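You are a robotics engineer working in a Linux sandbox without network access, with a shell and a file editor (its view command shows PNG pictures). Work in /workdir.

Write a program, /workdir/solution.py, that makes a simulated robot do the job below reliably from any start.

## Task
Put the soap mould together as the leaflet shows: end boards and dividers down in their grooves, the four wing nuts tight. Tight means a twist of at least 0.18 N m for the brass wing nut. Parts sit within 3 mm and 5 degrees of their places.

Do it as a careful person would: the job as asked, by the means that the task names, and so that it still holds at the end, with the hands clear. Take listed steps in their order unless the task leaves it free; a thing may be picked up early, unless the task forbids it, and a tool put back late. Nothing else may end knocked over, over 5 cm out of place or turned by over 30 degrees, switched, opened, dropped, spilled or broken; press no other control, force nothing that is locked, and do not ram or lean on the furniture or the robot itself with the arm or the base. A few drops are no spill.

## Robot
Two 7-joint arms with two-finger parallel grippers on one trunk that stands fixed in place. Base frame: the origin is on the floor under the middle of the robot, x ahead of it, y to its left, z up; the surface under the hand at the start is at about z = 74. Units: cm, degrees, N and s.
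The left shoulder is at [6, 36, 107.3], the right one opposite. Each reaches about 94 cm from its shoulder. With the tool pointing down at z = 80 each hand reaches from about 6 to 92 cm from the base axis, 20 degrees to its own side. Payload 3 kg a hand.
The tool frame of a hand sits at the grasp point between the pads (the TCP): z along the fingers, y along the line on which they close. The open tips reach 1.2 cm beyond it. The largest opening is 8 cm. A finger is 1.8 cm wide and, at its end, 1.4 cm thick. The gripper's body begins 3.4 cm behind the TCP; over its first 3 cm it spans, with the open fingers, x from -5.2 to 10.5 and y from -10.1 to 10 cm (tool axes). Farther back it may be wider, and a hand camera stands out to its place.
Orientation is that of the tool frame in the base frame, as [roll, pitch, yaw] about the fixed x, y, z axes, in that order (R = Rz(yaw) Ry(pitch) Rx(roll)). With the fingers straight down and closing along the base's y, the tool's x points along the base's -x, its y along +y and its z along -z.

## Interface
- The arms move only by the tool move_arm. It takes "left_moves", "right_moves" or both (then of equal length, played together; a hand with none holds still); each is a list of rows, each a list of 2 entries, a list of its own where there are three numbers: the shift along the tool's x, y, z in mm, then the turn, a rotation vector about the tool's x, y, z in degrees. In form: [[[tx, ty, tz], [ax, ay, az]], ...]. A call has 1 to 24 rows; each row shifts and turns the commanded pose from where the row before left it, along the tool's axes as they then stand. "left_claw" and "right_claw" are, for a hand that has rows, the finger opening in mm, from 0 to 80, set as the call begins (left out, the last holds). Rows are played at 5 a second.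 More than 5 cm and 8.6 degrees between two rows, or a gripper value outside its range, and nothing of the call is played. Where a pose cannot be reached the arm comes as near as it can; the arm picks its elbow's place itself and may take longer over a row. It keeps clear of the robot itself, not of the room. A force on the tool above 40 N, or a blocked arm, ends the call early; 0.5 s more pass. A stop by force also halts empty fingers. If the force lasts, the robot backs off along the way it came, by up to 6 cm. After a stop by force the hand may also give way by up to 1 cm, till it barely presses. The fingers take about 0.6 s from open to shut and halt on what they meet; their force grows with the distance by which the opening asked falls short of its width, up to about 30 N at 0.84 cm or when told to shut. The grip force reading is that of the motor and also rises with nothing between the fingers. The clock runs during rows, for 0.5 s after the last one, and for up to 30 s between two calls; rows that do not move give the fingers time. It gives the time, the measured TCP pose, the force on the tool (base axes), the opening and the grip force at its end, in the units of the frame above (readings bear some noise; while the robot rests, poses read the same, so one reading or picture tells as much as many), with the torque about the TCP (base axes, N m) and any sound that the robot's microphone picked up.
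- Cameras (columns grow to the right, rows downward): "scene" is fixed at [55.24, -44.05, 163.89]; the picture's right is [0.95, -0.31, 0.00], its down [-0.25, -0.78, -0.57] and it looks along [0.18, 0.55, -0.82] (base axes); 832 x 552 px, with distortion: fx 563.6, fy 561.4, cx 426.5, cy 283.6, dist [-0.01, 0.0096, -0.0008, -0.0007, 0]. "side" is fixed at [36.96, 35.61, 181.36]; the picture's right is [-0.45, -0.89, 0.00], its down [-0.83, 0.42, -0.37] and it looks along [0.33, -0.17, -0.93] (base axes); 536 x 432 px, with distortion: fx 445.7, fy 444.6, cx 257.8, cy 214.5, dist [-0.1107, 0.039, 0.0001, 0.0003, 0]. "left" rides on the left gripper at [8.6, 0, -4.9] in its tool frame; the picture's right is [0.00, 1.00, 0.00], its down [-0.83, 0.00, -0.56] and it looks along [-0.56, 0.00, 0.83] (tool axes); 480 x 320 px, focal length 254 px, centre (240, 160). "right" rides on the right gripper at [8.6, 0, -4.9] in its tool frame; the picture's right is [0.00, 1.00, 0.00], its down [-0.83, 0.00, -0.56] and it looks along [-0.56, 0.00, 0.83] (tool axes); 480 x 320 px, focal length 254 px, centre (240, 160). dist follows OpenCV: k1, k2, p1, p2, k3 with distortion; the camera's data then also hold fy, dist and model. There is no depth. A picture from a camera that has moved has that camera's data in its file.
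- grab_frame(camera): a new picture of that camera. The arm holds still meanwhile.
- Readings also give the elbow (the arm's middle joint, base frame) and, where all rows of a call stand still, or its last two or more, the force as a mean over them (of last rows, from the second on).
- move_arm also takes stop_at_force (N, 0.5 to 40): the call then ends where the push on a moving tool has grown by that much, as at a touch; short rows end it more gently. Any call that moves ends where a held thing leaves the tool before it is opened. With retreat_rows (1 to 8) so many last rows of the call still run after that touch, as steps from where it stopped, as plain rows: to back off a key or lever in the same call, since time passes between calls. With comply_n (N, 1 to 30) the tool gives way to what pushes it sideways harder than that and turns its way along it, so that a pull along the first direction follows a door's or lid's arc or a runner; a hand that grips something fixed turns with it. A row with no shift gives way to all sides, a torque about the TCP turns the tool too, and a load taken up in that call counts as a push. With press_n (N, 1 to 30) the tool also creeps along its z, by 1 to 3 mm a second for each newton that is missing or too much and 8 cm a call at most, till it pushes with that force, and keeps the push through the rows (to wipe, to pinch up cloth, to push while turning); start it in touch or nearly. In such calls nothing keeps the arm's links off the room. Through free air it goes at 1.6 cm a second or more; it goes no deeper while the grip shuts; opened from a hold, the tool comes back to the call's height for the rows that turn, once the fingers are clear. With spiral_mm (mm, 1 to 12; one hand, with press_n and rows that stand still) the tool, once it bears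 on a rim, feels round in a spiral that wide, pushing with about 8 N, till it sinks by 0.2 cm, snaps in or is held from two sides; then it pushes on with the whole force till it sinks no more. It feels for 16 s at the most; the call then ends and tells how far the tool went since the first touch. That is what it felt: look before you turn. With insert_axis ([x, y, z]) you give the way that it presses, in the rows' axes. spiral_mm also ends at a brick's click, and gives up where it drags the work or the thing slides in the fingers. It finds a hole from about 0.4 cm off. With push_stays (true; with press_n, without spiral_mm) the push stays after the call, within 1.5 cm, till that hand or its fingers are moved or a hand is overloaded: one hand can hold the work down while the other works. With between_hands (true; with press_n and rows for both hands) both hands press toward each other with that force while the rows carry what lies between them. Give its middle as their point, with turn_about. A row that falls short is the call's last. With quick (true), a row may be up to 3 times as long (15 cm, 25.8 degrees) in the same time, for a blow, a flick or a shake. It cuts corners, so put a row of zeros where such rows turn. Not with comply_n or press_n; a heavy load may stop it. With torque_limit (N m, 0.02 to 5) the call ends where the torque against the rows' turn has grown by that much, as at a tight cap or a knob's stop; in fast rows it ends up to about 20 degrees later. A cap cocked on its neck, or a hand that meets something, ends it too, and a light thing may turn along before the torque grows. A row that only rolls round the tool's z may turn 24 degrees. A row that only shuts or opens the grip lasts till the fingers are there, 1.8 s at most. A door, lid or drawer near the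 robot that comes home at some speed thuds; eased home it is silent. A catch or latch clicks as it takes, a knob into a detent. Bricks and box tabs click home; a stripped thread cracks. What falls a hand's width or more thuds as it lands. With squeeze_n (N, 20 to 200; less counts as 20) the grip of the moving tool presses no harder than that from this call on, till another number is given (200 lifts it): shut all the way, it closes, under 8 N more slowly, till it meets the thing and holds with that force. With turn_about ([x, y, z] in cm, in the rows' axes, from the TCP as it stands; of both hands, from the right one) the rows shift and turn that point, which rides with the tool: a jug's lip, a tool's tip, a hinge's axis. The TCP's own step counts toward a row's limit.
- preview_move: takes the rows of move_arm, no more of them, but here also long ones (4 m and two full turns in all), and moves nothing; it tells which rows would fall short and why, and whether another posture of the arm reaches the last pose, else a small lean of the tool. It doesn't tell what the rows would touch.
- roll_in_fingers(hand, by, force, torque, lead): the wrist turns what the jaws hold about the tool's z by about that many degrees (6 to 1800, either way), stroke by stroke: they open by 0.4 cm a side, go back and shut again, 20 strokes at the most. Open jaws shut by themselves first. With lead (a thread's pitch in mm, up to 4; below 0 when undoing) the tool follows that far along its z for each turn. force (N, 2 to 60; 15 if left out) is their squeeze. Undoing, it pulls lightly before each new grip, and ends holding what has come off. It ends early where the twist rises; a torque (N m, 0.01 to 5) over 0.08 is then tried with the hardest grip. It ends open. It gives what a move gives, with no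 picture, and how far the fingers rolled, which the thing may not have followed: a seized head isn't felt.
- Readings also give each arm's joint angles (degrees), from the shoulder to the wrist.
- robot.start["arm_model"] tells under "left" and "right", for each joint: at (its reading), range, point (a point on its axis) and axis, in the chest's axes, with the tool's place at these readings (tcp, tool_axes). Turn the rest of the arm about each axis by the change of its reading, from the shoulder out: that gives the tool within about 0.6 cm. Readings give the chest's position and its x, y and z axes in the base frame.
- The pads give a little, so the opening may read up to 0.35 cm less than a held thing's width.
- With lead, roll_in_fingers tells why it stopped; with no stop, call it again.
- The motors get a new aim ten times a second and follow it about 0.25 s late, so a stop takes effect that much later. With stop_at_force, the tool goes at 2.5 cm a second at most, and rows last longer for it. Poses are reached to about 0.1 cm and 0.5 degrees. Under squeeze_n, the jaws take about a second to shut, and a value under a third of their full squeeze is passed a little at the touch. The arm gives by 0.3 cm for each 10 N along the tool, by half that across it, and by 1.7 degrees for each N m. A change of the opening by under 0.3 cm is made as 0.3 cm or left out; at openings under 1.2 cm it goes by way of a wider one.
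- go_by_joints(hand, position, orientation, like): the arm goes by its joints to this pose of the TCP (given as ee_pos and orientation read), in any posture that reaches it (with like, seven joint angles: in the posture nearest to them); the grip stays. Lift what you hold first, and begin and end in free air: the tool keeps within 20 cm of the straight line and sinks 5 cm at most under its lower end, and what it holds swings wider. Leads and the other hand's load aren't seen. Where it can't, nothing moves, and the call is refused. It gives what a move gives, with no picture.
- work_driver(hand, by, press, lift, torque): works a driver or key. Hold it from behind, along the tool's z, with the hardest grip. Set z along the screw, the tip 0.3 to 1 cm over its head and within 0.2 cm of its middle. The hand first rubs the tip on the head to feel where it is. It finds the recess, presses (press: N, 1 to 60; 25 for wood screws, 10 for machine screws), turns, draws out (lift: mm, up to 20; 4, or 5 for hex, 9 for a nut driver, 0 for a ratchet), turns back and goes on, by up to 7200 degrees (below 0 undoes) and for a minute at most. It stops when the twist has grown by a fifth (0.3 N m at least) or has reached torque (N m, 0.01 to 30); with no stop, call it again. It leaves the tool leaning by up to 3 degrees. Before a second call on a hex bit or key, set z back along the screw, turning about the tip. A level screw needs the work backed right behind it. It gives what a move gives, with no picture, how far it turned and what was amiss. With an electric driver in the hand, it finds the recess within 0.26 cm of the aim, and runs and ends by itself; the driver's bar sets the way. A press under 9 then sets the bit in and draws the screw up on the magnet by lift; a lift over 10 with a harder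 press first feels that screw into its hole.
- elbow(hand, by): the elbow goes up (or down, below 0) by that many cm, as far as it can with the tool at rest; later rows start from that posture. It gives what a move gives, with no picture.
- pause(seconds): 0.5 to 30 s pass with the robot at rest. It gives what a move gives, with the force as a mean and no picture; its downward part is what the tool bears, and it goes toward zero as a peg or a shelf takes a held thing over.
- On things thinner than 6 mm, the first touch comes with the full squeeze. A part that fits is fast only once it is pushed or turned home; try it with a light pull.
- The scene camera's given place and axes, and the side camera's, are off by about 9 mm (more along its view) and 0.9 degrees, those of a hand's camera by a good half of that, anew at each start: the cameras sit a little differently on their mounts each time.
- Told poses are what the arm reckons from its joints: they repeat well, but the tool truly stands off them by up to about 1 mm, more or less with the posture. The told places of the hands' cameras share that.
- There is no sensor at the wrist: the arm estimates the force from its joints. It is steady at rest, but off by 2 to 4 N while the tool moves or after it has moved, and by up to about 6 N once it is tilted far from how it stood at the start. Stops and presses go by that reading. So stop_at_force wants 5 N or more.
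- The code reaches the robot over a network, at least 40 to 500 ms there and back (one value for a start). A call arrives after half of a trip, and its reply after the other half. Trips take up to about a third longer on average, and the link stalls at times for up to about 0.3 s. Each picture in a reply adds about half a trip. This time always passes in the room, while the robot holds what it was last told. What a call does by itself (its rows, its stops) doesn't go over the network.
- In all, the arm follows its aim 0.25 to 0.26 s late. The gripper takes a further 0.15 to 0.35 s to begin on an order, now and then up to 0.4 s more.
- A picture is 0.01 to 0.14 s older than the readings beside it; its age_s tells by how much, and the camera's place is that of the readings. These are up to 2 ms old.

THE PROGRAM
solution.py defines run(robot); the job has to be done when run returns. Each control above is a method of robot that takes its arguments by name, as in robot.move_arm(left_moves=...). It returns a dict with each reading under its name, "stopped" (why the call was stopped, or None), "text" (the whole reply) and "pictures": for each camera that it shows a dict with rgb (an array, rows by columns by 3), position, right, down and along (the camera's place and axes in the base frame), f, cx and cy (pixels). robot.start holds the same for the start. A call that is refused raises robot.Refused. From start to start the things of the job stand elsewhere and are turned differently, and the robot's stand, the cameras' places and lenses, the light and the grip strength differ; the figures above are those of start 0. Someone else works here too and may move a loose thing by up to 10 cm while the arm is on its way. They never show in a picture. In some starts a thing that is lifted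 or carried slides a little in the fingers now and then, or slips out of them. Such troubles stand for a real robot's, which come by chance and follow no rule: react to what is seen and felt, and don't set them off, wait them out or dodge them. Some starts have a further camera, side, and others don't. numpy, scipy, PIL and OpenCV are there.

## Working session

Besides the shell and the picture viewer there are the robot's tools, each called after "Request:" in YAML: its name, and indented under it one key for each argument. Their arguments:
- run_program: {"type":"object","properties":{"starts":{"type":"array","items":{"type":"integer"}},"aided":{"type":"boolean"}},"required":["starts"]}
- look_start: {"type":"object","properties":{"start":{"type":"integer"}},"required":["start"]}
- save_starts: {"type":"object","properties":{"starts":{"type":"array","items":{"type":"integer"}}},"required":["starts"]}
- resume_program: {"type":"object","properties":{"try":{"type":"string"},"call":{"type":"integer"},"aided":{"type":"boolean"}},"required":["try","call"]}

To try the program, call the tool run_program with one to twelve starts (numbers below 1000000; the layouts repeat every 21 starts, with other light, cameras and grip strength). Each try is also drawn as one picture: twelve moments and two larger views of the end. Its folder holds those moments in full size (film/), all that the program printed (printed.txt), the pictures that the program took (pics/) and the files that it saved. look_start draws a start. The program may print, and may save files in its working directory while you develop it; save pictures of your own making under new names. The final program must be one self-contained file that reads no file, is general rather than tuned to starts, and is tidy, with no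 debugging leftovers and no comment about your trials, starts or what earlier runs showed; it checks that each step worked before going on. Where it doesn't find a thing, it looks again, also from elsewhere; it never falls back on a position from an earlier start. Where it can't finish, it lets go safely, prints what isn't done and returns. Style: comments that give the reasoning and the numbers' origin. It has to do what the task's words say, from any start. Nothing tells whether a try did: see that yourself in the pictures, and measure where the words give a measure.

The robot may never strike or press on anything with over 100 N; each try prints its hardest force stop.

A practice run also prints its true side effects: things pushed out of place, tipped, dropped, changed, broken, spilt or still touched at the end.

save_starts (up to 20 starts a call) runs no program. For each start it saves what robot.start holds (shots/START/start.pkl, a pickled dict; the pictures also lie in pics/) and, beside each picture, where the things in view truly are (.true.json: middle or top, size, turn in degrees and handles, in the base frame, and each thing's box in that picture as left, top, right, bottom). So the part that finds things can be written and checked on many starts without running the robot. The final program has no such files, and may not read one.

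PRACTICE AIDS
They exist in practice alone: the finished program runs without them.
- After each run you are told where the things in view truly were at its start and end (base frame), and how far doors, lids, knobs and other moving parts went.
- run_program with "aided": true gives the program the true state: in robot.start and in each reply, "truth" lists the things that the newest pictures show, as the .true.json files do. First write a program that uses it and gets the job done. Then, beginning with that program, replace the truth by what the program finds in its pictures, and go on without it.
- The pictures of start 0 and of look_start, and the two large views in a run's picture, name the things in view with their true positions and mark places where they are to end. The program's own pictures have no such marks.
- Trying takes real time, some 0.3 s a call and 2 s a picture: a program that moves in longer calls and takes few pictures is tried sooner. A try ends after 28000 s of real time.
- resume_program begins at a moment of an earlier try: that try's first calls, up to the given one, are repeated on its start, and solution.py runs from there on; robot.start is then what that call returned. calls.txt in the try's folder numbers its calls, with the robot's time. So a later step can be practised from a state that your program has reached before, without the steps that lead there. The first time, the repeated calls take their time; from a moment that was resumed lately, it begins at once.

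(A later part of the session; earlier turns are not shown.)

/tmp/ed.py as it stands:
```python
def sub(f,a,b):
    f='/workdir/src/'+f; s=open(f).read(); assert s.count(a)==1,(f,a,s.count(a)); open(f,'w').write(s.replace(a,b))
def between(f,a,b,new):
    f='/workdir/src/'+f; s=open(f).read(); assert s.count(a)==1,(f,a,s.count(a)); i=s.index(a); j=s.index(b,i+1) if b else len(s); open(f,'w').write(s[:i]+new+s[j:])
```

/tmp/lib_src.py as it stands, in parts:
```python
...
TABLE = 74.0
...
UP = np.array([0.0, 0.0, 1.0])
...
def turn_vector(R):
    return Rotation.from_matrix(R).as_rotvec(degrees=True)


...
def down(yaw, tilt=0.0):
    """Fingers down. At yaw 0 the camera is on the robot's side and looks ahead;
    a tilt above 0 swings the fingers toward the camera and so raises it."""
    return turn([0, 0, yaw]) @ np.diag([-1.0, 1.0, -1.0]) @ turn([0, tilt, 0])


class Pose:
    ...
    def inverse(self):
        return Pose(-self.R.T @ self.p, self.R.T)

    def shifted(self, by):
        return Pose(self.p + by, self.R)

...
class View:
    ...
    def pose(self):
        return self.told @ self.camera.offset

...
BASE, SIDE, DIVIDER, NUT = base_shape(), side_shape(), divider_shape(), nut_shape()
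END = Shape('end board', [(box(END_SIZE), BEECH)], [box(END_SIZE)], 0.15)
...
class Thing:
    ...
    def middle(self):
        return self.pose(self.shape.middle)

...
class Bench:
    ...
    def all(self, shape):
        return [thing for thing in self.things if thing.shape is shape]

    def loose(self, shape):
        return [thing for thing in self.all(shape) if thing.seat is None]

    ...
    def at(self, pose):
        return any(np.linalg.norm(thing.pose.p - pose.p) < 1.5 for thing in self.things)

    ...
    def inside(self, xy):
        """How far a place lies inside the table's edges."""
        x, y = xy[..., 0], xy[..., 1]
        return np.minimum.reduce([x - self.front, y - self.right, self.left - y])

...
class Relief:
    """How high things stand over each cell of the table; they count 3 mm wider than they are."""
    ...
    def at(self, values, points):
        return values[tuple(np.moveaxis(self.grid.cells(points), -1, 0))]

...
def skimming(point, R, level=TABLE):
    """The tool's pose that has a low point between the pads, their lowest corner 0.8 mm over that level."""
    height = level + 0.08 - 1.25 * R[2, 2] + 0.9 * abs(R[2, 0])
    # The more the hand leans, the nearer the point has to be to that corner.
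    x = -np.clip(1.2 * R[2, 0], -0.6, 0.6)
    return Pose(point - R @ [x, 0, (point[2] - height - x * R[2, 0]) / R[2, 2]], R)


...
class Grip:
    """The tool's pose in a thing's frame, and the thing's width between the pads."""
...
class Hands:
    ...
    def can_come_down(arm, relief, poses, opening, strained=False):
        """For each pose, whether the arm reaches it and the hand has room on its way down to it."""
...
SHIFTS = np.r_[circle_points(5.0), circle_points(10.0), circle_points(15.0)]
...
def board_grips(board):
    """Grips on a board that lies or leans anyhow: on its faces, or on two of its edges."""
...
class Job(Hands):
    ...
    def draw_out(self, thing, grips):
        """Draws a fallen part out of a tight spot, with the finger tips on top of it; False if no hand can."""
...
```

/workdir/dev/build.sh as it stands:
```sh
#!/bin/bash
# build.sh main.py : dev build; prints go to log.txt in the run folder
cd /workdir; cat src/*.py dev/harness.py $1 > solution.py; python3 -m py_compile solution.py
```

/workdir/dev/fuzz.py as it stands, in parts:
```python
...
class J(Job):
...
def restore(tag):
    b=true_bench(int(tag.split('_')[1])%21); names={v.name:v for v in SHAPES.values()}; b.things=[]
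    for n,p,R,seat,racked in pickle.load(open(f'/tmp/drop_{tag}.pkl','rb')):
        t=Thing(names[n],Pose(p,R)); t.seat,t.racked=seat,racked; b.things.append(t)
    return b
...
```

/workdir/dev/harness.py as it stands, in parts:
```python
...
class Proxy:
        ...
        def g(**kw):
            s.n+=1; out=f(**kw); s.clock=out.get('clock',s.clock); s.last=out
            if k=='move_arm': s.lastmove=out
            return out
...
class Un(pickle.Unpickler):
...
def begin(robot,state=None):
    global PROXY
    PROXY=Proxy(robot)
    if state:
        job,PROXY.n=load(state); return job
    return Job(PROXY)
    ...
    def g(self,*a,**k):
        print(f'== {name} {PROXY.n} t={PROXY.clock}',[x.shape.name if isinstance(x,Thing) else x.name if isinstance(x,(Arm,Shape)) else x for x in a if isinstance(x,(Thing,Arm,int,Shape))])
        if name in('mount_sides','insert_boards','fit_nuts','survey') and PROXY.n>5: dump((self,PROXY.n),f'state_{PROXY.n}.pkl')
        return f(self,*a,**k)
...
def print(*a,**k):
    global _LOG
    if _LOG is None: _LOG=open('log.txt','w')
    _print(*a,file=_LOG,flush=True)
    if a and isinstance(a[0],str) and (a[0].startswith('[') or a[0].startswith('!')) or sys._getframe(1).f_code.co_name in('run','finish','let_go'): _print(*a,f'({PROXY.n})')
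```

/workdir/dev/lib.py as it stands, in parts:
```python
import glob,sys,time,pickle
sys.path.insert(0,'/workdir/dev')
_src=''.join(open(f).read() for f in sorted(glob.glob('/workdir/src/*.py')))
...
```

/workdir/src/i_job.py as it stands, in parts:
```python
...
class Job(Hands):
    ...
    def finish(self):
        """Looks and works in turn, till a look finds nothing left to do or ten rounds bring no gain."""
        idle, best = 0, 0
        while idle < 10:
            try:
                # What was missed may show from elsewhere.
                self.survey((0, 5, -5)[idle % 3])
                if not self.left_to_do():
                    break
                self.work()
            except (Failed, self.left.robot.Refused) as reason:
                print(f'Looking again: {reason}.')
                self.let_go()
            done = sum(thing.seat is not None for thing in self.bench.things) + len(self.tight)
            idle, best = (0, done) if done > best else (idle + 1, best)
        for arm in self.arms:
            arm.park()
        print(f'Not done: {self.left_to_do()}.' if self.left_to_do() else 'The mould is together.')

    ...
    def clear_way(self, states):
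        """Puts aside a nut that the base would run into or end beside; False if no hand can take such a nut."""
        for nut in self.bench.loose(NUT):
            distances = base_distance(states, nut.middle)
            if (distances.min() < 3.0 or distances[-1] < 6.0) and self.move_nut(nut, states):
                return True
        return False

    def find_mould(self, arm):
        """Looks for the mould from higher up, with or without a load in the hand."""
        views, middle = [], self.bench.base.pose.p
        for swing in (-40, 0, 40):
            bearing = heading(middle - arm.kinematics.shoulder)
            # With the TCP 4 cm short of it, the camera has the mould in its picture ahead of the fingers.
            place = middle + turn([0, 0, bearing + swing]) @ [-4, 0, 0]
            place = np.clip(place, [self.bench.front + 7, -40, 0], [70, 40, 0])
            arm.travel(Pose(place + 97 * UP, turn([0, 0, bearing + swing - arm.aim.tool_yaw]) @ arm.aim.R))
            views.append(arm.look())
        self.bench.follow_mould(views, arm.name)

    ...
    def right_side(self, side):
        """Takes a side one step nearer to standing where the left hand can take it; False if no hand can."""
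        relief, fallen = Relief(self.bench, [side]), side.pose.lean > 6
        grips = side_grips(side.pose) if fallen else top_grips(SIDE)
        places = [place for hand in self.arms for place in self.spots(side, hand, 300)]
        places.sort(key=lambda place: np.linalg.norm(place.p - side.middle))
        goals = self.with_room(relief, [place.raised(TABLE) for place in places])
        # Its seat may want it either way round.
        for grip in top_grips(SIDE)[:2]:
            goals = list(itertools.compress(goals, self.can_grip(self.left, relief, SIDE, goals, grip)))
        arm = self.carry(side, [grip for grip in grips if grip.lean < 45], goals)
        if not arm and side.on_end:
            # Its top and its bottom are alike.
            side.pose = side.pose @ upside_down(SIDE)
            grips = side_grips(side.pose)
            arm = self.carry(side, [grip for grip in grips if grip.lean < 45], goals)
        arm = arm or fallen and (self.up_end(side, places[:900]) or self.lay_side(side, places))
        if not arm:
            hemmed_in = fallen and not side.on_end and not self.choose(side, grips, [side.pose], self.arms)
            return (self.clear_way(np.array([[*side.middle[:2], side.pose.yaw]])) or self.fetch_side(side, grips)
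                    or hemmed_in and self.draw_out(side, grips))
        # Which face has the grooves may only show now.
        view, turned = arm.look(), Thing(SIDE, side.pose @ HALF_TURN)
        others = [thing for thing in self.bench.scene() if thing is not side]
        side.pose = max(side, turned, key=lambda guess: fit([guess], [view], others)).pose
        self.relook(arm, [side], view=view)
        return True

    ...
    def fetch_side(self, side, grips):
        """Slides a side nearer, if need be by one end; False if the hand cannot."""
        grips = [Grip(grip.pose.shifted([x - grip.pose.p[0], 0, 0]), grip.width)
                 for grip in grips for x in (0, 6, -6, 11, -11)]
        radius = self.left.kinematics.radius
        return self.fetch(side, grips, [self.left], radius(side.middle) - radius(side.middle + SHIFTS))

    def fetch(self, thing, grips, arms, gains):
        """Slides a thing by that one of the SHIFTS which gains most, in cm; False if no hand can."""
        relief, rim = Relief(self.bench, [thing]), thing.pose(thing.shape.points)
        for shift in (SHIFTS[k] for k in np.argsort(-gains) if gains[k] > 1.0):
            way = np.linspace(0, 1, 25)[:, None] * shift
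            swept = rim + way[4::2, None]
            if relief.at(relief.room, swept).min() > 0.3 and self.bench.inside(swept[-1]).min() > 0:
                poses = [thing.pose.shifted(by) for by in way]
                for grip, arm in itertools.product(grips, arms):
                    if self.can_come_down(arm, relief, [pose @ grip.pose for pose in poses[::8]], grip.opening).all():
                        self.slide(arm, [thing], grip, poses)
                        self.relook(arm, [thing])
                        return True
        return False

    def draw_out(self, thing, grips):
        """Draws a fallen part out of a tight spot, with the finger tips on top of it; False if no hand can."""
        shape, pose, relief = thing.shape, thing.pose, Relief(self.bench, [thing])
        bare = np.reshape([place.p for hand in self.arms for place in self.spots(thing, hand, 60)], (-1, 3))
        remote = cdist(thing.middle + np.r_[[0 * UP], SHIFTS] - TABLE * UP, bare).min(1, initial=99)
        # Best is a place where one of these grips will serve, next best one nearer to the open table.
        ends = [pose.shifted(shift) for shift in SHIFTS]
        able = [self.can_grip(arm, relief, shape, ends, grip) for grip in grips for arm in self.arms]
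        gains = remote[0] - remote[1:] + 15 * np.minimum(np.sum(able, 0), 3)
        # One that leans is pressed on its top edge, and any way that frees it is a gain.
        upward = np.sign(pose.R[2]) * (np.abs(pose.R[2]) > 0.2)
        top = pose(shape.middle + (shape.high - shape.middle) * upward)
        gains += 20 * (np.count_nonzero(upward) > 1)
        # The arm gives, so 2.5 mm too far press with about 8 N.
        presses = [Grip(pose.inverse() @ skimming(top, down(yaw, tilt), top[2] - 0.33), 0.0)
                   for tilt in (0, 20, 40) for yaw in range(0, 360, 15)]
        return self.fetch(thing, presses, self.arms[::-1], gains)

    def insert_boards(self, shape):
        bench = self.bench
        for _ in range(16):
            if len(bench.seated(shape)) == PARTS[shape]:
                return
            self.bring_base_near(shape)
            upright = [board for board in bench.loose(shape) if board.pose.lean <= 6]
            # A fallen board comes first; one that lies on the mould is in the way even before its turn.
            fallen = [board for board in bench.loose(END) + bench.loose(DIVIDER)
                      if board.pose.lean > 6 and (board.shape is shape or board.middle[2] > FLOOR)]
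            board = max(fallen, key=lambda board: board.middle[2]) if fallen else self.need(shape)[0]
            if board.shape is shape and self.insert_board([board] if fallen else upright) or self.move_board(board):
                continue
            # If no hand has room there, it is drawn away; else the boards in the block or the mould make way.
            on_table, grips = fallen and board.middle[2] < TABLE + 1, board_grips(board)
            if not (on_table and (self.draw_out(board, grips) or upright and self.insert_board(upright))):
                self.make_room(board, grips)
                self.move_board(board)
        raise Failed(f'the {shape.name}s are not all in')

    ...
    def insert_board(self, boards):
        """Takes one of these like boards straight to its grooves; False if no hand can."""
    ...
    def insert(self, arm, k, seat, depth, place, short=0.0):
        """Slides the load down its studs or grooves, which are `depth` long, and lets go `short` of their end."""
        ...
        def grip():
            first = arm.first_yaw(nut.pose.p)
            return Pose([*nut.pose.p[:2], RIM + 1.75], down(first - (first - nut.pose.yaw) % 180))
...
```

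View /workdir/start0/pics/000_scene.png

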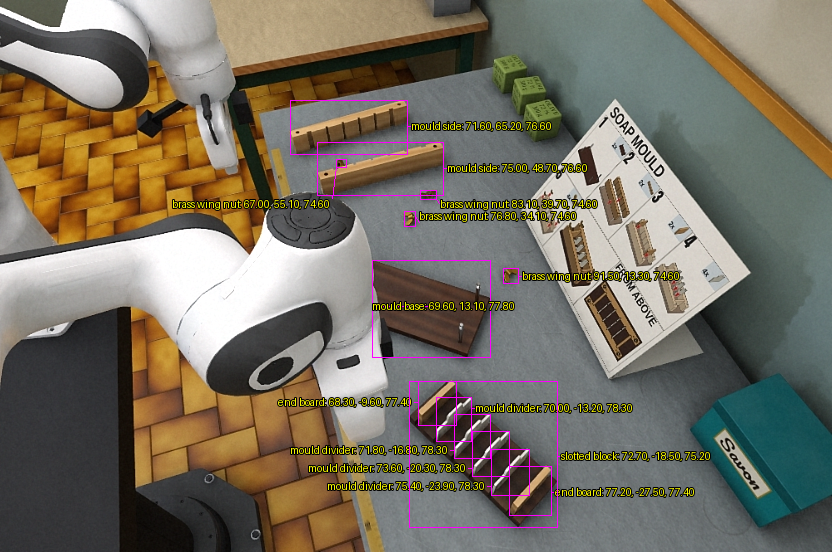

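```bash
cd /workdir; cp -r src /tmp/src_081; cp -r src dev/src_081; python3 - <<'E'
import sys; sys.path.insert(0,'/workdir/dev')
from ed import *
sub('i_job.py','''        relief, rim = Relief(self.bench, [thing]), thing.pose(thing.shape.points)
        for shift in''','''        relief, rim = Relief(self.bench, [thing]), thing.pose(thing.shape.points)
        holds = [(grip, arm) for grip, arm in itertools.product(grips, arms)
                 if self.can_come_down(arm, relief, [thing.pose @ grip.pose], grip.opening)[0]]
        for shift in''')
sub('i_job.py','''                for grip, arm in itertools.product(grips, arms):
                    if self.can_come_down(arm, relief, [pose @ grip.pose for pose in poses[::8]], grip.opening).all():''','''                for grip, arm in holds:
                    if self.can_come_down(arm, relief, [pose @ grip.pose for pose in poses[::8]], grip.opening).all():''')
sub('i_job.py','''        upward = np.sign(pose.R[2]) * (np.abs(pose.R[2]) > 0.2)
        top = pose(shape.middle + (shape.high - shape.middle) * upward)
        gains += 20 * (np.count_nonzero(upward) > 1)
        # The arm gives, so 2.5 mm too far press with about 8 N.
        presses = [Grip(pose.inverse() @ skimming(top, down(yaw, tilt), top[2] - 0.33), 0.0)
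                   for tilt in (0, 20, 40) for yaw in range(0, 360, 15)]
''','''        upward, half = np.sign(pose.R[2]) * (np.abs(pose.R[2]) > 0.2), shape.high - shape.middle
        gains += 20 * (np.count_nonzero(upward) > 1)
        # The tips go to the middle of its top, else 1.2 cm from an edge.
        beside = [0 * UP] + [way * row for row in np.diag(half - 1.2)[upward == 0] for way in (1, -1)]
        # The arm gives, so 2.5 mm too far press with about 8 N.
        presses = [Grip(pose.inverse() @ skimming(top, down(yaw, tilt), top[2] - 0.33), 0.0)
                   for top in pose(shape.middle + half * upward + beside)
                   for tilt in (0, 20, 30, 40) for yaw in range(0, 360, 15)]
''')
E
cd dev; (OMP_NUM_THREADS=1 timeout 550 python3 fuzz.py END 19,23,24 & OMP_NUM_THREADS=1 timeout 550 python3 fuzz.py END 31,39,40; wait) 2>&1 | cut -c1-250
```

```text
END_19 20 FAILED no hand can take the end board drop[84 -3]
END_31 35 ok drop[83 -1] slide-end board(83,9) slide-end board(75,22) l-end [ 68 -24]_ r-end [ 68 -24]^ seat
END_23 29 FAILED no hand can take the end board drop[83 -2] seat
END_39 26 ok drop[72 -6] slide-end board(72,-21) slide-end board(72,-26) r-end [ 68 -24]_ seat
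END_24 25 FAILED no hand can take the end board drop[ 69 -25] seat
END_40 14 FAILED no hand can take the end board drop[79 -4]
```

```bash
cd /workdir/dev; cat > /tmp/t2.py <<'E'
import sys; sys.path.insert(0,'/workdir/dev'); sys.argv=['x']
from fuzz import *
import builtins
def fetch(self, thing, grips, arms, gains):
    relief, rim = Relief(self.bench, [thing]), thing.pose(thing.shape.points)
    holds = [(grip, arm) for grip, arm in itertools.product(grips, arms) if self.can_come_down(arm, relief, [thing.pose @ grip.pose], grip.opening)[0]]
    builtins.print('  holds',len(holds),[(a.name[0],int((thing.pose@g.pose).tool_yaw),int(np.linalg.norm((thing.pose@g.pose).tool_lean))) for g,a in holds][:14])
    for k,shift in enumerate(SHIFTS):
        way = np.linspace(0, 1, 25)[:, None] * shift
        swept = rim + way[4::2, None]
        if relief.at(relief.room, swept).min() > 0.3 and self.bench.inside(swept[-1]).min() > 0:
            poses = [thing.pose.shifted(by) for by in way]
            n=sum(self.can_come_down(arm, relief, [pose @ grip.pose for pose in poses[::8]], grip.opening).all() for grip,arm in holds)
            builtins.print('   ',shift[:2].round(0),'gain %.1f'%gains[k],'holds',n)
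J.fetch=fetch
for tag in ['END_19','END_23','END_24','END_40']:
    b=restore(tag); j=J(b,END,np.random.default_rng(0))
    t=[t for t in b.loose(END) if t.pose.lean>6][0]; builtins.print(tag)
    j.draw_out(t,board_grips(t))
E
python3 /tmp/t2.py
```

```text
END_19
  holds 8 [('r', -165, 19), ('r', -149, 20), ('r', 150, 20), ('l', 150, 30), ('r', -165, 19), ('r', -149, 20), ('l', 150, 30), ('r', -149, 29)]
    [5. 0.] gain -3.6 holds 0
    [4. 2.] gain -4.8 holds 0
    [10.  0.] gain -7.7 holds 0
    [9. 5.] gain -6.7 holds 0
END_23
  holds 4 [('l', 150, 19), ('l', 150, 29), ('l', 150, 29), ('r', -149, 29)]
    [5. 0.] gain -3.1 holds 0
    [4. 2.] gain -4.6 holds 0
    [3. 4.] gain -5.0 holds 2
    [9. 5.] gain -9.3 holds 0
    [5. 9.] gain -8.1 holds 1
    [ 8. 13.] gain -4.9 holds 0
END_24
  holds 67 [('r', -45, 0), ('r', -30, 0), ('r', -15, 0), ('r', 119, 20), ('r', 135, 20), ('r', 150, 20), ('r', 119, 29), ('r', 135, 30), ('r', 150, 29), ('r', 105, 40), ('r', 119, 40), ('r', 135, 40), ('r', 150, 40), ('r', -45, 0)]
    [3. 4.] gain -0.2 holds 39
    [0. 5.] gain 0.4 holds 25
    [-2.  4.] gain 0.5 holds 23
    [-4.  2.] gain 0.5 holds 50
    [-5.  0.] gain 0.3 holds 60
    [-4. -2.] gain 0.5 holds 55
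    [-3. -4.] gain -0.0 holds 40
    [5. 9.] gain -0.7 holds 8
    [-5.  9.] gain -0.3 holds 0
    [-5. -9.] gain -2.2 holds 35
    [ 8. 13.] gain -2.6 holds 0
    [ -8. -13.] gain -7.0 holds 27
END_40
  holds 5 [('r', 165, 19), ('r', 180, 20), ('l', 150, 29), ('r', -59, 20), ('r', 150, 19)]
    [5. 0.] gain -3.2 holds 0
    [-2.  4.] gain -2.7 holds 1
    [10.  0.] gain -7.1 holds 0
    [15.  0.] gain -11.3 holds 0
```

```bash
cd /workdir; python3 - <<'E'
import sys; sys.path.insert(0,'/workdir/dev')
from ed import *
sub('i_job.py','''        remote = cdist(thing.middle + np.r_[[0 * UP], SHIFTS] - TABLE * UP, bare).min(1, initial=99)
        # Best is a place where one of these grips will serve, next best one nearer to the open table.
''','''        middles = thing.middle + np.r_[[0 * UP], SHIFTS]
        remote = cdist(middles - TABLE * UP, bare).min(1, initial=99) - np.minimum(relief.at(relief.room, middles), 11)
        # Best is a place where one of these grips will serve, next best a roomier one nearer to the open table.
''')
sub('i_job.py','''            # If no hand has room there, it is drawn away; else the boards in the block or the mould make way.
            on_table, grips = fallen and board.middle[2] < TABLE + 1, board_grips(board)
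            if not (on_table and (self.draw_out(board, grips) or upright and self.insert_board(upright))):
''','''            # If no hand has room there, it is drawn away; else another board, a nut or the mould makes way.
            on_table, grips = fallen and board.middle[2] < TABLE + 1, board_grips(board)
            if not (on_table and (self.draw_out(board, grips) or upright and self.insert_board(upright)
                                  or self.clear_around(board))):
''')
sub('i_job.py','''            return (self.clear_way(np.array([[*side.middle[:2], side.pose.yaw]])) or self.fetch_side(side, grips)
                    or hemmed_in and self.draw_out(side, grips))
''','''            return self.clear_around(side) or self.fetch_side(side, grips) or hemmed_in and self.draw_out(side, grips)
''')
sub('i_job.py','''    def find_mould(self, arm):''','''    def clear_around(self, thing):
        """The same for a nut that lies as near to a part as to a base in its place."""
        return self.clear_way(np.array([[*thing.middle[:2], thing.pose.yaw]]))

    def find_mould(self, arm):''')
E
cd dev; (OMP_NUM_THREADS=1 timeout 550 python3 fuzz.py END 19,23, & OMP_NUM_THREADS=1 timeout 550 python3 fuzz.py END 24,40; wait) 2>&1 | cut -c1-250
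```

```text
END_24 24 ok drop[ 69 -25] slide-end board(64,-22) slide-end board(64,-17) r-end [ 64 -28]_ seat
END_19 24 FAILED no hand can take the end board drop[84 -3]
END_40 29 ok drop[79 -4] l-wing[74 24]_ slide-end board(81,0) r-end [ 60 -22]_ r-end [ 60 -22]_ r-end [ 60 -22]^ seat
END_23 37 ok drop[83 -2] seat l-wing[72 26]_ slide-end board(83,8) l-end [ 68 -24]_ r-end [ 68 -24]^ seat
```

```bash
cd /workdir/dev; (OMP_NUM_THREADS=1 timeout 2400 python3 fuzz.py END 0 105 > /tmp/fuzz_e.txt 2>&1 &); (for s in "DIVIDER 0 63" "SIDE 0 63"; do OMP_NUM_THREADS=1 timeout 1800 python3 fuzz.py $s; done > /tmp/fuzz_d.txt 2>&1 &); cd ..; cat src/c_view.py
```

```text
# ---------------------------------------------------------------- pictures
MATERIALS = ('beech top', 'board top', 'brass', 'filled')


class Camera:
    """What differs from start to start in a hand camera: its seat and its colour cast."""

    def __init__(self):
        self.offset, self.seated = Pose(), False
        self.white = np.ones(3, np.float32)

    def calibrate(self, views):
        """Finds the seat at which the table's grain lines up between the views.

        Returns the number of patches that then agree to a pixel.
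        """
        # Most of what the views show is the grey table.
        colour = np.median(np.concatenate([v.rgb[v.over_table()] for v in views]), 0)
        self.white = (colour / colour.mean()).astype(np.float32)
        origins, axes = np.array([v.told.p for v in views]), np.array([v.told.R for v in views])
        x = np.zeros(6)
        # The seat is off by up to 1.5 cm, so two views differ by up to 3 cm at first.
        for reach, scales in ((3.0, (8.0, 3.0, 1.0)), (0.5, (1.0, 0.5)), (0.4, (0.5,))):
            index, rays = self.matches(views, reach)
            if len(index) < 30:
                return 0

            def misfit(x):
                origin = origins[index] + axes[index] @ x[:3]
                ray = np.einsum('nkij,nkj->nki', axes[index], rays @ turn(x[3:]).T)
                depth = (TABLE - origin[..., 2]) / ray[..., 2]
                hit = origin + depth[..., None] * ray
                return (hit[:, 0, :2] - hit[:, 1, :2]) * views[0].f / depth.mean(1, keepdims=True)

            for scale in np.repeat(scales, 3):
                weight = 1 / (1 + (misfit(x) ** 2).sum(1, keepdims=True) / scale ** 2)
                x = least_squares(lambda x: (weight * misfit(x)).ravel(), x, max_nfev=3).x
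            self.offset = Pose(x[:3], turn(x[3:]))
        self.seated = True
        for view in views:
            del view.clear
        return int((np.linalg.norm(misfit(x), axis=1) < 1.0).sum())

    @staticmethod
    def matches(views, reach, cell=0.125, patch=40):
        """Pairs of views and the two rays on which they see one patch of bare table."""
        grid = Grid(cell)
        grains = []
        for view in views:
            bare = cv2.erode(np.float32(is_grey(view.colours) & view.clear), np.ones((7, 7)))
            grey = np.log(view.colours.mean(2) + 0.06) * bare
            fine, coarse = (cv2.GaussianBlur(grey, (0, 0), s) / (cv2.GaussianBlur(bare, (0, 0), s) + 1e-4)
                            for s in (0.8, 5.0))
            grain = np.dstack([np.clip(fine - coarse, -0.05, 0.05) * bare, bare])
            grains.append(view.sample(grain, grid.points(TABLE)))
        pad = int(reach / cell)
        index, rays = [], []
        for row in range(pad, grid.shape[0] - patch - pad, patch):
            for column in range(pad, grid.shape[1] - patch - pad, patch):
                inner = np.s_[row:row + patch, column:column + patch]
                outer = np.s_[row - pad:row + patch + pad, column - pad:column + patch + pad]
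                middle = grid.point(np.array([row, column]) + (patch - 1) / 2, TABLE)
                seeing = [k for k, grain in enumerate(grains) if grain[inner][..., 1].mean() > 0.7]
                for i, j in itertools.combinations(seeing, 2):
                    score = cv2.matchTemplate(grains[j][outer][..., 0], grains[i][inner][..., 0],
                                              cv2.TM_CCOEFF_NORMED)
                    peak = np.array(np.unravel_index(score.argmax(), score.shape))
                    if score.max() < 0.2 or peak.min() == 0 or peak.max() == 2 * pad:
                        continue
                    r, c = peak
                    shift = peak - pad + [vertex(*score[r - 1:r + 2, c]), vertex(*score[r, c - 1:c + 2])]
                    places = middle, middle + np.append(cell * shift, 0)
                    index.append((i, j))
                    rays.append([views[k].rays(views[k].project(p)) for k, p in zip((i, j), places)])
        return np.array(index), np.array(rays)


def is_grey(colours):
    red, _, blue = np.moveaxis(cv2.GaussianBlur(colours, (0, 0), 1.5), -1, 0)
    return (np.abs(red - blue) < 0.06 * (red + blue)) & (red > 0.3 * np.median(red))


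def ramp(values, zero, one):
    return np.clip((values - zero) / (one - zero), 0, 1)


def vertex(before, at, after):
    """Where the parabola through three samples peaks, from the middle one."""
    return 0.5 * (after - before) / np.maximum(2 * at - before - after, 1e-9)


class Grid:
    """Cells over the table; rows run along x and columns along y."""

    LOW, HIGH = np.array([46.0, -62.0]), np.array([112.0, 88.0])

    def __init__(self, cell):
        self.cell = cell
        self.shape = tuple(((self.HIGH - self.LOW) / cell).astype(int))
        self.xy = self.LOW + cell * np.moveaxis(np.indices(self.shape, np.float32), 0, -1)

    def point(self, index, z):
        return np.append(self.LOW + self.cell * np.asarray(index), z)

    def cells(self, points):
        return np.clip(np.round((points[..., :2] - self.LOW) / self.cell), 0, np.array(self.shape) - 1).astype(np.int32)

    def points(self, z):
        return np.dstack([self.xy, np.full(self.shape, z)])


def finger_solids(opening):
    """Corner points, in the tool frame, of each finger's pad and of its link."""
    pad = [(0.0, 1.25), (1.4, 1.25), (0.0, -0.75), (1.55, -0.75)]
    link = [(0.8, -0.6), (1.6, -0.6), (1.9, -3.5), (3.6, -3.5)]
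    return [np.array([[x, side * (opening / 2 + y), z] for x in (-0.95, 0.95) for y, z in outline])
            for side in (1, -1) for outline in (pad, link)]


class View:
    def __init__(self, picture, camera, opening):
        self.rgb, self.camera, self.opening = picture['rgb'], camera, opening
        u, _, vt = np.linalg.svd(np.array([picture['right'], picture['down'], picture['along']]).T)
        self.told = Pose(picture['position'], u @ vt)
        self.tool = self.told @ MOUNT.inverse()
        self.f = picture['f']
        # OpenCV counts from the middle of the first pixel.
        self.centre = np.array([picture['cx'], picture['cy']]) - 0.5
        self.size = np.array(self.rgb.shape[1::-1])

    @property
    def pose(self):
        return self.told @ self.camera.offset

    def rays(self, pixels):
        return np.concatenate([(pixels - self.centre) / self.f, np.ones(pixels.shape[:-1] + (1,))], -1)

    def on_plane(self, rays, z):
        pose = self.pose
        rays = rays @ pose.R.T
        return pose.p + rays * ((z - pose.p[2]) / np.minimum(rays[..., 2:], -1e-3))

    def project(self, points):
        local = self.pose.inverse()(points)
        return self.centre + self.f * local[..., :2] / np.maximum(local[..., 2:], 0.5)

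    def sample(self, image, points):
        """The image's values at a 2D array of places; zero outside the picture."""
        return cv2.remap(image, self.project(points).astype(np.float32), None, cv2.INTER_LINEAR)

    @cached_property
    def colours(self):
        """White-balanced, with the bare table at 1 whatever the exposure."""
        colours = self.rgb / self.camera.white
        table = colours[is_grey(colours) & self.over_table()]
        # The exposure puts the table at 100 to 180; 130 stands in where little of it shows.
        return colours / np.float32(np.median(table) if len(table) > 3000 else 130)

    @cached_property
    def materials(self):
        """For each pixel, how surely it shows each of MATERIALS; and last, whether it is clear."""
        colours = cv2.GaussianBlur(self.colours, (0, 0), 0.7)
        red, green, blue = np.moveaxis(colours, -1, 0)
        # The limits lie between the ranges measured on the parts: yellow is 0 on the table,
        # 0.06 to 0.18 on walnut, 0.2 to 0.28 on beech and over 0.3 on brass.
        light, yellow, warm = colours.mean(2), (green - blue) / (red + 0.1), (red - green) / (red + 0.1)
        beech_top = ramp(light, 0.85, 1.05) * ramp(yellow, 0.1, 0.16) * ramp(yellow, 0.38, 0.32)
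        board_top = np.maximum(beech_top, ramp(light, 1.15, 1.5))
        brass = ramp(yellow, 0.17, 0.31)
        filled = np.maximum(ramp(warm, 0.05, 0.12), ramp(light, 1.25, 1.45))
        return np.dstack([beech_top, board_top, brass, filled, np.ones_like(red)]) * self.clear[..., None]

    def over_table(self):
        """The pixels that point at the middle of the table, in front of the leaflet."""
        pixels = np.stack(np.meshgrid(*map(np.arange, self.size)), -1)
        x, y, _ = np.moveaxis(self.on_plane(self.rays(pixels), TABLE), -1, 0)
        return self.clear & (x > 62) & (x < 93) & (y > -48) & (y < 62)

    @cached_property
    def clear(self):
        """The pixels that the fingers leave free."""
        mask = np.ones(self.rgb.shape[:2], np.uint8)
        for corners in finger_solids(self.opening):
            outline = cv2.convexHull(np.round(self.project(self.tool(corners))).astype(np.int32))
            cv2.fillConvexPoly(mask, outline, 0)
        # Until the camera's seat is known, the fingers may stand 30 pixels off.
        return cv2.erode(mask, np.ones((5, 5) if self.camera.seated else (61, 61))) > 0
```

```bash
cd /workdir; cat src/d_shapes.py; sed -n 100,180p src/g_plan.py
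```

```text
# ---------------------------------------------------------------- models of the parts
# A look is [red, green, blue, is brass], of a top face and of a flank: medians over
# white-balanced pictures, with the table at 1. Steel mirrors too much to have one.
TABLE_LOOK = np.array([1.0, 1.0, 1.0, 0.0])
BEECH = ([1.65, 1.26, 0.86, 0], [0.83, 0.59, 0.36, 0])
WALNUT = ([0.65, 0.44, 0.34, 0], [0.28, 0.18, 0.13, 0])
WHITE = ([1.95, 1.84, 1.77, 0], [0.81, 0.75, 0.71, 0])
HOLE = ([0.26, 0.15, 0.05, 0],) * 2
BRASS = ([0.94, 0.63, 0.19, 1],) * 2
STEEL = ([np.nan] * 4,) * 2


def rectangle(x0, x1, y0, y1):
    return np.array([[x0, y0], [x1, y0], [x1, y1], [x0, y1]])


def circle(x, y, radius, corners=12):
    angle = np.arange(corners) * 2 * np.pi / corners
    return np.c_[x + radius * np.cos(angle), y + radius * np.sin(angle)]


def patch(corner, first, second, spacing):
    """Points over a parallelogram."""
    u, v = (np.linspace(0, 1, int(np.linalg.norm(side) / spacing) + 2) for side in (first, second))
    return (np.array(corner) + u[:, None, None] * first + v[:, None] * second).reshape(-1, 3)


def prism(outline, low, high, axis=2, upper=None):
    """The two rings of corners of an outline that is drawn out along an axis."""
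    upper = outline if upper is None else upper
    return np.array([np.insert(np.array(ring, float), axis, level, 1)
                     for ring, level in ((outline, low), (upper, high))])


def box(size):
    return prism(rectangle(-size[0] / 2, size[0] / 2, -size[1] / 2, size[1] / 2), 0, size[2])


class Shape:
    """Convex solids with their looks, and points along the edges that a picture may show."""

    def __init__(self, name, solids, outlines, spacing=0.3):
        self.name = name
        self.corners = [rings.reshape(-1, 3) for rings, _ in solids]
        self.planes = [np.unique(ConvexHull(c).equations.round(6), axis=0) for c in self.corners]
        self.looks = [np.array(look, float) for _, look in solids]
        every = np.concatenate(self.corners)
        self.low, self.high = every.min(0), every.max(0)
        self.middle = (self.low + self.high) / 2
        points, tangents = [], []
        for lower, upper in outlines:
            starts = np.concatenate([lower, upper, lower])
            ends = np.concatenate([np.roll(lower, 1, 0), np.roll(upper, 1, 0), upper])
            for a, b in zip(starts, ends):
                length = np.linalg.norm(b - a)
                # Long edges get fewer points a cm, so that the short ones count too.
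                count = int(np.ceil(np.sqrt(length * 0.5) / spacing)) if length > 0.1 else 0
                points += [a + (b - a) * (k + 1) / (count + 1) for k in range(count)]
                tangents += [(b - a) / length] * count
        self.points, self.tangents = np.array(points), np.array(tangents)


def base_shape():
    studs = [(prism(circle(x, y, STUD_RADIUS, 8), 0, STUD_HEIGHT), STEEL)
             for x in (-STUD_X, STUD_X) for y in (-STUD_Y, STUD_Y)]
    # It stands on 2 mm feet, and its bevelled edges show 1 mm inside its faces.
    slab = box(BASE_SIZE)
    slab[:, :, 2] = [[0.3], [BASE_SIZE[2] - 0.1]]
    return Shape('base', [(slab, WALNUT)] + studs, [slab], 0.15)


def side_shape():
    """Grooves on its +y face."""
    length, width, height = SIDE_SIZE
    face, back = width / 2, width / 2 - GROOVE_DEPTH
    walls = [x + s * w / 2 for x, w in zip(GROOVE_X, GROOVE_WIDTH) for s in (-1, 1)]
    lands = np.reshape([-length / 2] + walls + [length / 2], (-1, 2))
    # The plain face is cut in four, so that a close-up has enough points on its edges.
    outline = [(x, -face) for x in np.linspace(length / 2, -length / 2, 5)]
    for x0, x1 in lands:
        outline += [(x0, back), (x0, face), (x1, face), (x1, back)]
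    del outline[5], outline[-1]
    solids = [rectangle(-length / 2, length / 2, -face, back)] + [rectangle(*x, back - 0.01, face) for x in lands]
    holes = [prism(circle(x, 0, HOLE_RADIUS), height - 0.01, height + 0.002) for x in (-STUD_X, STUD_X)]
    return Shape('side', [(prism(s, 0, height), BEECH) for s in solids] + [(hole, HOLE) for hole in holes],
                 [prism(outline, 0, height)] + holes)


def divider_shape():
    thickness, width, height = DIVIDER_SIZE
    half, tab, top = width / 2, TAB_WIDTH / 2, height + TAB_HEIGHT
    outline = [(-half, 0), (half, 0), (half, height), (tab, height),
               (tab, top), (-tab, top), (-tab, height), (-half, height)]
    slabs = [prism(o, -thickness / 2, thickness / 2, 0)
             for o in (rectangle(-half, half, 0, height), rectangle(-tab, tab, height - 0.01, top), outline)]
    return Shape('divider', [(slab, WHITE) for slab in slabs[:2]], slabs[2:], 0.15)


def nut_shape():
    wing = np.array([(0.7, 0.25), (1.4, 0.65), (1.9, 1.4), (1.75, 1.9), (1.4, 2.05), (1.0, 1.9), (0.62, 1.0)])
    solids = [prism(circle(0, 0, 0.8, 16), 0, 1.0, upper=circle(0, 0, 0.63, 16))]
    solids += [prism(wing * [side, 1], -0.17, 0.17, 1) for side in (1, -1)]
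    return Shape('wing nut', [(solid, BRASS) for solid in solids], solids, 0.2)


BASE, SIDE, DIVIDER, NUT = base_shape(), side_shape(), divider_shape(), nut_shape()
END = Shape('end board', [(box(END_SIZE), BEECH)], [box(END_SIZE)], 0.15)
BLOCK = Shape('slotted block', [(box(BLOCK_SIZE), WALNUT)], [box(BLOCK_SIZE)], 0.15)
BOARDS = (END, DIVIDER, DIVIDER, DIVIDER, DIVIDER, END)


def lying_nut(x, y, yaw, rest=NUT_RESTS[0]):
    """A nut on its side; x, y is under its middle."""
    lean, roll, height = rest
    R = turn([0, 0, yaw]) @ turn([lean, 0, 0]) @ turn([0, 0, roll])
    return Pose(np.array([x, y, TABLE + height]) - R @ [0, 0, 1.05], R)


class Thing:
    """A part and where it is: in the base frame, or in the tool frame of the hand that holds it."""

    def __init__(self, shape, pose):
        self.shape, self.pose = shape, pose
        self.holder = None  # the name of the hand that holds it
        self.seat = None  # the number of its place in the mould, once it is there
        self.racked = False  # whether it stands in a slot of the block

    def seen_from(self, view):
        return view.tool @ self.pose if self.holder else self.pose

    def solids(self):
        return [self.pose(corners) for corners in self.shape.corners]

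    @property
    def middle(self):
        return self.pose(self.shape.middle)

    @property
    def on_end(self):
        return self.shape is SIDE and not self.holder and abs(self.pose.R[2, 0]) > 0.9


def place_together(things, pose):
    """Gives the first thing this pose; the others keep their places on it."""
    change = pose @ things[0].pose.inverse()
    for thing in things:
        thing.pose = change @ thing.pose


def cast(origin, rays, placed):
    """How far each ray gets among the (shape, pose) pairs, and the look of what it meets."""
    depth = np.where(rays[:, 2] < -1e-3, (TABLE - origin[2]) / np.minimum(rays[:, 2], -1e-3), 1e3)
    look = np.tile(TABLE_LOOK, (len(rays), 1))
    for shape, pose in placed:
        start, local = pose.inverse()(origin), rays @ pose.R + 1e-9
        slabs = (np.array([shape.low, shape.high])[:, None] - start) / local
        near = np.flatnonzero(slabs.min(0).max(1) < slabs.max(0).min(1))
        for planes, looks in zip(shape.planes, shape.looks) if len(near) else ():
            slope = local[near] @ planes[:, :3].T
            at = -(planes[:, :3] @ start + planes[:, 3]) / slope
            entries = np.where(slope < 0, at, -np.inf)
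            entry = entries.max(1)
            hit = (entry > 0) & (entry < np.where(slope > 0, at, np.inf).min(1)) & (entry < depth[near])
            upward = np.clip(planes[entries[hit].argmax(1), :3] @ pose.R[2], 0, 1)[:, None]
            depth[near[hit]], look[near[hit]] = entry[hit], upward * looks[0] + (1 - upward) * looks[1]
    return depth, look
    def spare_room(self, states, points):
        """How far the base stays from these points of a hand and its arm, with 2 cm in hand."""
        free = np.ones(self.bench.fine.shape, bool)
        free[tuple(self.bench.fine.cells(points[points[:, 2] < TAB_TOP + 0.5]).T)] = False
        room = ndimage.distance_transform_edt(free) * self.bench.fine.cell
        return self.nearest(states, lambda xy: self.relief.at(room, xy)) - 2.0

    @staticmethod
    def price(room, edge, nuts):
        """What a cm of the way costs: more through a narrow gap, or where a nut has to be put aside first."""
        return 1 + 8 * ramp(room, 2.5, 0.5) + 2 * ramp(nuts, 1.5, 0.3) + 100 * ramp(np.minimum(room, edge), 0.5, -0.5)

    def steered(self, wishes):
        """The cheapest route with a side as a firm handle, as (arm, grip, states).

        A wish is a weight and a function that gives, for states, the cm to spare.
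        """
        grips = [Grip(side_seat(k) @ grip.pose, grip.width, 0.4)
                 for k in self.bench.seated(SIDE) for grip in top_grips(SIDE)[:2]]
        steps = np.arange(-34, 13), np.arange(-38, 39), np.arange(-120, 121, self.TURN)
        offsets = np.stack(np.meshgrid(*steps, indexing='ij'), -1)
        states, away = self.here + offsets, np.abs(offsets / [1, 1, self.TURN]).max(-1)
        room, edge, nuts = self.gaps(states)
        price = self.price(room, edge, nuts)
        # Reach to spare and room around the mould are worth a longer way.
        lack = sum(weight * np.maximum(1.0 - spare, 0) + 6 * np.maximum(3.0 - spare, 0)
                   for weight, spare in ((weight, wish(states)) for weight, wish in wishes))
        lack += 6 * np.maximum(4 - room, 0) + 8 * np.maximum(3 - edge, 0) + np.maximum(6 - nuts, 0) + 5 * price
        # From a tight spot the first steps may have to be tight too.
        free = (np.minimum(room, edge) > 0.5) | (away <= 4)
        routes = []
        for arm, grip in itertools.product(self.arms, grips):
            hand = on_base(states, grip.pose.p)
            usable = free & arm.kinematics.reaches_upright(hand, states[..., 2] + grip.pose.tool_yaw)
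            if usable[away == 0]:
                cost, before = self.costs(usable, price, (away == 0)[usable].argmax())
                total = cost + lack[usable]
                nodes = [total.argmin()]
                while before[nodes[-1]] >= 0:
                    nodes.append(before[nodes[-1]])
                # The steps of the grid are smoothed out.
                path = np.pad(states[usable][nodes[::-1]], [(1, 1), (0, 0)], 'edge')
                routes.append((total.min(), arm, grip, ndimage.uniform_filter1d(path, 3, axis=0)))
        return min(routes, key=lambda route: route[0])[1:] if routes else None

    def costs(self, usable, price, start):
        """The cost of getting to each usable state, and the state before it."""
        number = np.where(usable, usable.cumsum().reshape(usable.shape) - 1, -1)
        links = []
        for step in itertools.product((-1, 0, 1), repeat=3):
            others = ndimage.shift(number, step, order=0, cval=-1)
            both = usable & (others >= 0)
            # A turn counts as the way of a point 10 cm from the middle.
            length = np.linalg.norm(np.multiply(step, [1, 1, 10 * np.radians(self.TURN)]))
            links.append((number[both], others[both], length * price[both]))
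        rows, columns, lengths = map(np.concatenate, zip(*links))
        return dijkstra(sparse.csr_matrix((lengths, (rows, columns))), indices=start, return_predecessors=True)

    def trailing(self, handle, shift):
        """The states that the base goes through when one point of it is dragged along a line.

        It turns like a trailer; its feet rub at about 13.5 cm from its middle.
        """
        path, step = [self.here], shift / 8
        for _ in range(8):
            lever = on_base(path[-1], handle) - path[-1][:2]
            angle = (lever[0] * step[1] - lever[1] * step[0]) / (13.5 ** 2 + lever @ lever)
            path.append(path[-1] + [*(step + angle * lever[::-1] * [1, -1]), np.degrees(angle)])

    def dragged(self, task):
        """Pulls of 6 cm by a stud, as (stud, states), those first that bring the task nearest."""
        pulls = [(stud, self.trailing(stud, shift)) for stud in STUDS for shift in circle(0, 0, 6.0)]
        paths = np.array([path for _, path in pulls])
        gain = spare_reach(paths[:, -1], task) - spare_reach(self.here, task)
        # A far stud wants a leaning hand.
        lean = [max(0, -max(spare_reach(self.here, [(arm, stud)]) for arm in self.arms)) for stud, _ in pulls]
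        merit = gain - 0.3 * self.price(*self.gaps(paths[:, 1:])).mean(1) - 0.2 * np.array(lean)
        return [pulls[k] for k in np.argsort(-merit) if gain[k] > 0.5 and merit[k] > -6]
```

```bash
cd /workdir; python3 - <<'E'
import sys; sys.path.insert(0,'/workdir/dev')
from ed import *
sub('i_job.py','''            except (Failed, self.left.robot.Refused) as reason:
                print(f'Looking again: {reason}.')
''','''            except (Failed, self.left.robot.Refused, ValueError, IndexError) as reason:
                # The last two come of a search that poor pictures have left with nothing to choose from.
                print(f'Looking again: {reason}.')
''')
E
sleep 560; wc -l /tmp/fuzz_e.txt /tmp/fuzz_d.txt; grep -hv " ok" /tmp/fuzz_e.txt /tmp/fuzz_d.txt | cut -c1-200
```

```text
  33 /tmp/fuzz_e.txt
  44 /tmp/fuzz_d.txt
  77 total
END_19 24 FAILED no hand can take the end board drop[84 -3]
```

```bash
sleep 570; wc -l /tmp/fuzz_e.txt /tmp/fuzz_d.txt; grep -hv " ok" /tmp/fuzz_e.txt /tmp/fuzz_d.txt | cut -c1-200
```

```text
   66 /tmp/fuzz_e.txt
  101 /tmp/fuzz_d.txt
  167 total
END_19 24 FAILED no hand can take the end board drop[84 -3]
END_48 25 FAILED no hand can take the end board drop[ 86 -15] seat
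END_52 20 FAILED no hand can take the end board drop[ 93 -15]
DIVIDER_44 28 FAILED no hand can take the divider drop[ 94 -18] seat
DIVIDER_48 51 FAILED no hand can take the divider drop[ 87 -18] seat seat seat
DIVIDER_56 41 FAILED no hand can take the divider drop[ 88 -19] seat seat
```

```bash
cd /workdir; ls -d runs/07[0-5]*; cat dev/x8.py; ls dev/x*.py; tail -12 runs/074*/solution.py; head -3 runs/074*/calls.txt; grep -n "==" runs/074*/log.txt | head -12
```

```text
runs/070_start1
runs/071_start1
runs/072_start1
runs/073_start1
runs/074_start1
runs/075_start1051
class Stop(Exception): pass
def run(robot):
    job=begin(robot,'/workdir/runs/078_start1075/state_54.pkl')
    def stop(*a): raise Stop
    Job.insert_boards=stop
    try: job.finish()
    except Stop: print('[sides on]')
    except Exception: print(traceback.format_exc()[-700:])
dev/x1.py
dev/x10.py
dev/x11.py
dev/x12.py
dev/x2.py
dev/x3.py
dev/x4.py
dev/x5.py
dev/x6.py
dev/x7.py
dev/x8.py
dev/x9.py
    _print(*a,file=_LOG,flush=True)
    if a and isinstance(a[0],str) and (a[0].startswith('[') or a[0].startswith('!')) or sys._getframe(1).f_code.co_name in('run','finish','let_go'): _print(*a,f'({PROXY.n})')
def run(robot):
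    job=begin(robot,'/workdir/runs/071_start1/state_105.pkl'); b=job.bench
    try:
        for board in [t for t in b.things if t.shape in(END,DIVIDER) and t.pose.lean>6]:
            for d in ((-7,-4),(7,3),(-3,-8)):
                p0=board.middle; spots=job.spots
                job.spots=lambda t,hand,n,p=p0+[*d,0]:[Pose(p)]
                r=job.draw_board(board); job.spots=spots
                print('[drawn',board.shape.name,r,p0,board.middle,board.pose.lean)
    except Exception: print(traceback.format_exc()[-700:])
1 0.2 s grab_frame
2 0.6 s grab_frame
3 3.8 s move_arm
1:== slide 105 t=0 ['right']
20:== slide 122 t=222.3 ['right']
38:== slide 138 t=243.7 ['right']
56:== slide 154 t=265.1 ['right']
```

```bash
cd /workdir; cat > dev/x13.py <<'E'
def run(robot):
    job=begin(robot,'/workdir/runs/071_start1/state_105.pkl'); b=job.bench
    fetch=job.fetch
    try:
        for board in [t for t in b.things if t.shape in(END,DIVIDER) and t.pose.lean>6]:
            for n,(d,k,tilt) in enumerate((((-7,-4),1,30),((7,3),2,20),((-3,-8),3,30),((3,6),4,0))):
                p0=board.pose
                def f(thing,grips,arms,gains):
                    g=grips[96*k:96*k+96]; g=g[24*(0,20,30,40).index(tilt):]+g
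                    return fetch(thing,g,arms,20-np.linalg.norm(SHIFTS[:,:2]-d,axis=1))
                job.fetch=f
                r=job.draw_out(board,board_grips(board)[:2])
                print('[drawn',board.shape.name,r,k,tilt,board.pose.p-p0.p,turn_vector(board.pose.R@p0.R.T),board.middle)
    except Exception: print(traceback.format_exc()[-700:])
E
dev/build.sh dev/x13.py;  wc -l /tmp/fuzz_e.txt /tmp/fuzz_d.txt; grep -hv " ok" /tmp/fuzz_e.txt /tmp/fuzz_d.txt | cut -c1-200
```

```text
   67 /tmp/fuzz_e.txt
  108 /tmp/fuzz_d.txt
  175 total
END_19 24 FAILED no hand can take the end board drop[84 -3]
END_48 25 FAILED no hand can take the end board drop[ 86 -15] seat
END_52 20 FAILED no hand can take the end board drop[ 93 -15]
DIVIDER_44 28 FAILED no hand can take the divider drop[ 94 -18] seat
DIVIDER_48 51 FAILED no hand can take the divider drop[ 87 -18] seat seat seat
DIVIDER_56 41 FAILED no hand can take the divider drop[ 88 -19] seat seat
```

Request:
resume_program:
  try: "071_start1"
  call: 105

```text
start 1: the program ran to its end; ended at 301 s after 70 calls; force stops 0; side effects: none; picture: runs/082_start1/film.png
truly, at the start (base frame, cm): mould base middle [62.2, 2.6, 77.8], turned 96.0 degrees; mould side middle [73.0, 27.6, 76.6], turned -4.0 degrees; mould side middle [80.7, 41.4, 76.6], turned -3.0 degrees; end board middle [85.0, -20.3, 77.4], turned -105.0 degrees; mould divider middle [84.0, -24.2, 78.3], turned -105.0 degrees; mould divider middle [83.0, -28.1, 78.3], turned -105.0 degrees; mould divider middle [81.9, -31.9, 78.3], turned -105.0 degrees; mould divider middle [80.9, -35.8, 78.3], turned -105.0 degrees; end board middle [79.9, -39.7, 77.4], turned -105.0 degrees; brass wing nut middle [77.1, 5.7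, 74.6], turned -179.0 degrees; brass wing nut middle [71.7, 48.2, 74.6], turned -135.0 degrees; brass wing nut middle [76.8, 33.9, 74.6], turned 170.0 degrees; brass wing nut middle [78.8, -4.2, 74.6], turned -51.0 degrees; slotted block middle [82.4, -30.0, 75.2], turned -105.0 degrees
truly, at the end (base frame, cm): mould base middle [62.2, 2.6, 77.8], turned 96.0 degrees; mould side middle [73.0, 27.6, 76.6], turned -4.0 degrees; mould side middle [80.7, 41.4, 76.6], turned -3.0 degrees; end board middle [85.0, -20.3, 77.4], turned -105.0 degrees; mould divider middle [84.0, -24.2, 78.3], turned -105.0 degrees; mould divider middle [83.0, -28.1, 78.3], turned -105.0 degrees; mould divider middle [81.9, -31.9, 78.3], turned -105.0 degrees; mould divider middle [65.3, -21.6, 74.2], turned 86.0 degrees; end board middle [65.9, -42.9, 74.5], turned 102.0 degrees; brass wing nut middle [77.1, 5.7, 74.6], turned -179.0 degrees; brass wing nut middle [71.7, 48.2, 74.6], turned -135.0 degrees; brass wing nut middle [76.8, 33.9, 74.6], turned 170.0 degrees; brass wing nut middle [78.8, -4.2, 74.6], turned -51.0 degrees; slotted block middle [82.4, -30.0, 75.2], turned -105.0 degrees
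[drawn divider True 1 30 [-8.58 -4.96 -0.04] [ 0.    0.   -0.12] [ 59.26 -22.25  74.16] (124)
[drawn divider True 2 20 [ 8.55  4.97 -0.02] [-0.   -0.    0.02] [ 67.82 -17.27  74.14] (141)
[drawn divider True 3 30 [-4.97 -8.5   0.02] [ 0.   -0.    0.03] [ 62.84 -25.78  74.16] (159)
[drawn divider True 4 0 [2.5  4.25 0.  ] [-0.   -0.   -0.21] [ 65.33 -21.52  74.16] (175)
[drawn end board False 1 30 [0. 0. 0.] [0. 0. 0.] [ 66.9  -42.84  76.92] (175)
[drawn end board False 2 20 [0. 0. 0.] [0. 0. 0.] [ 66.9  -42.84  76.92] (175)
[drawn end board False 3 30 [0. 0. 0.] [0. 0. 0.] [ 66.9  -42.84  76.92] (175)
[drawn end board False 4 0 [0. 0. 0.] [0. 0. 0.] [ 66.9  -42.84  76.92] (175)
```

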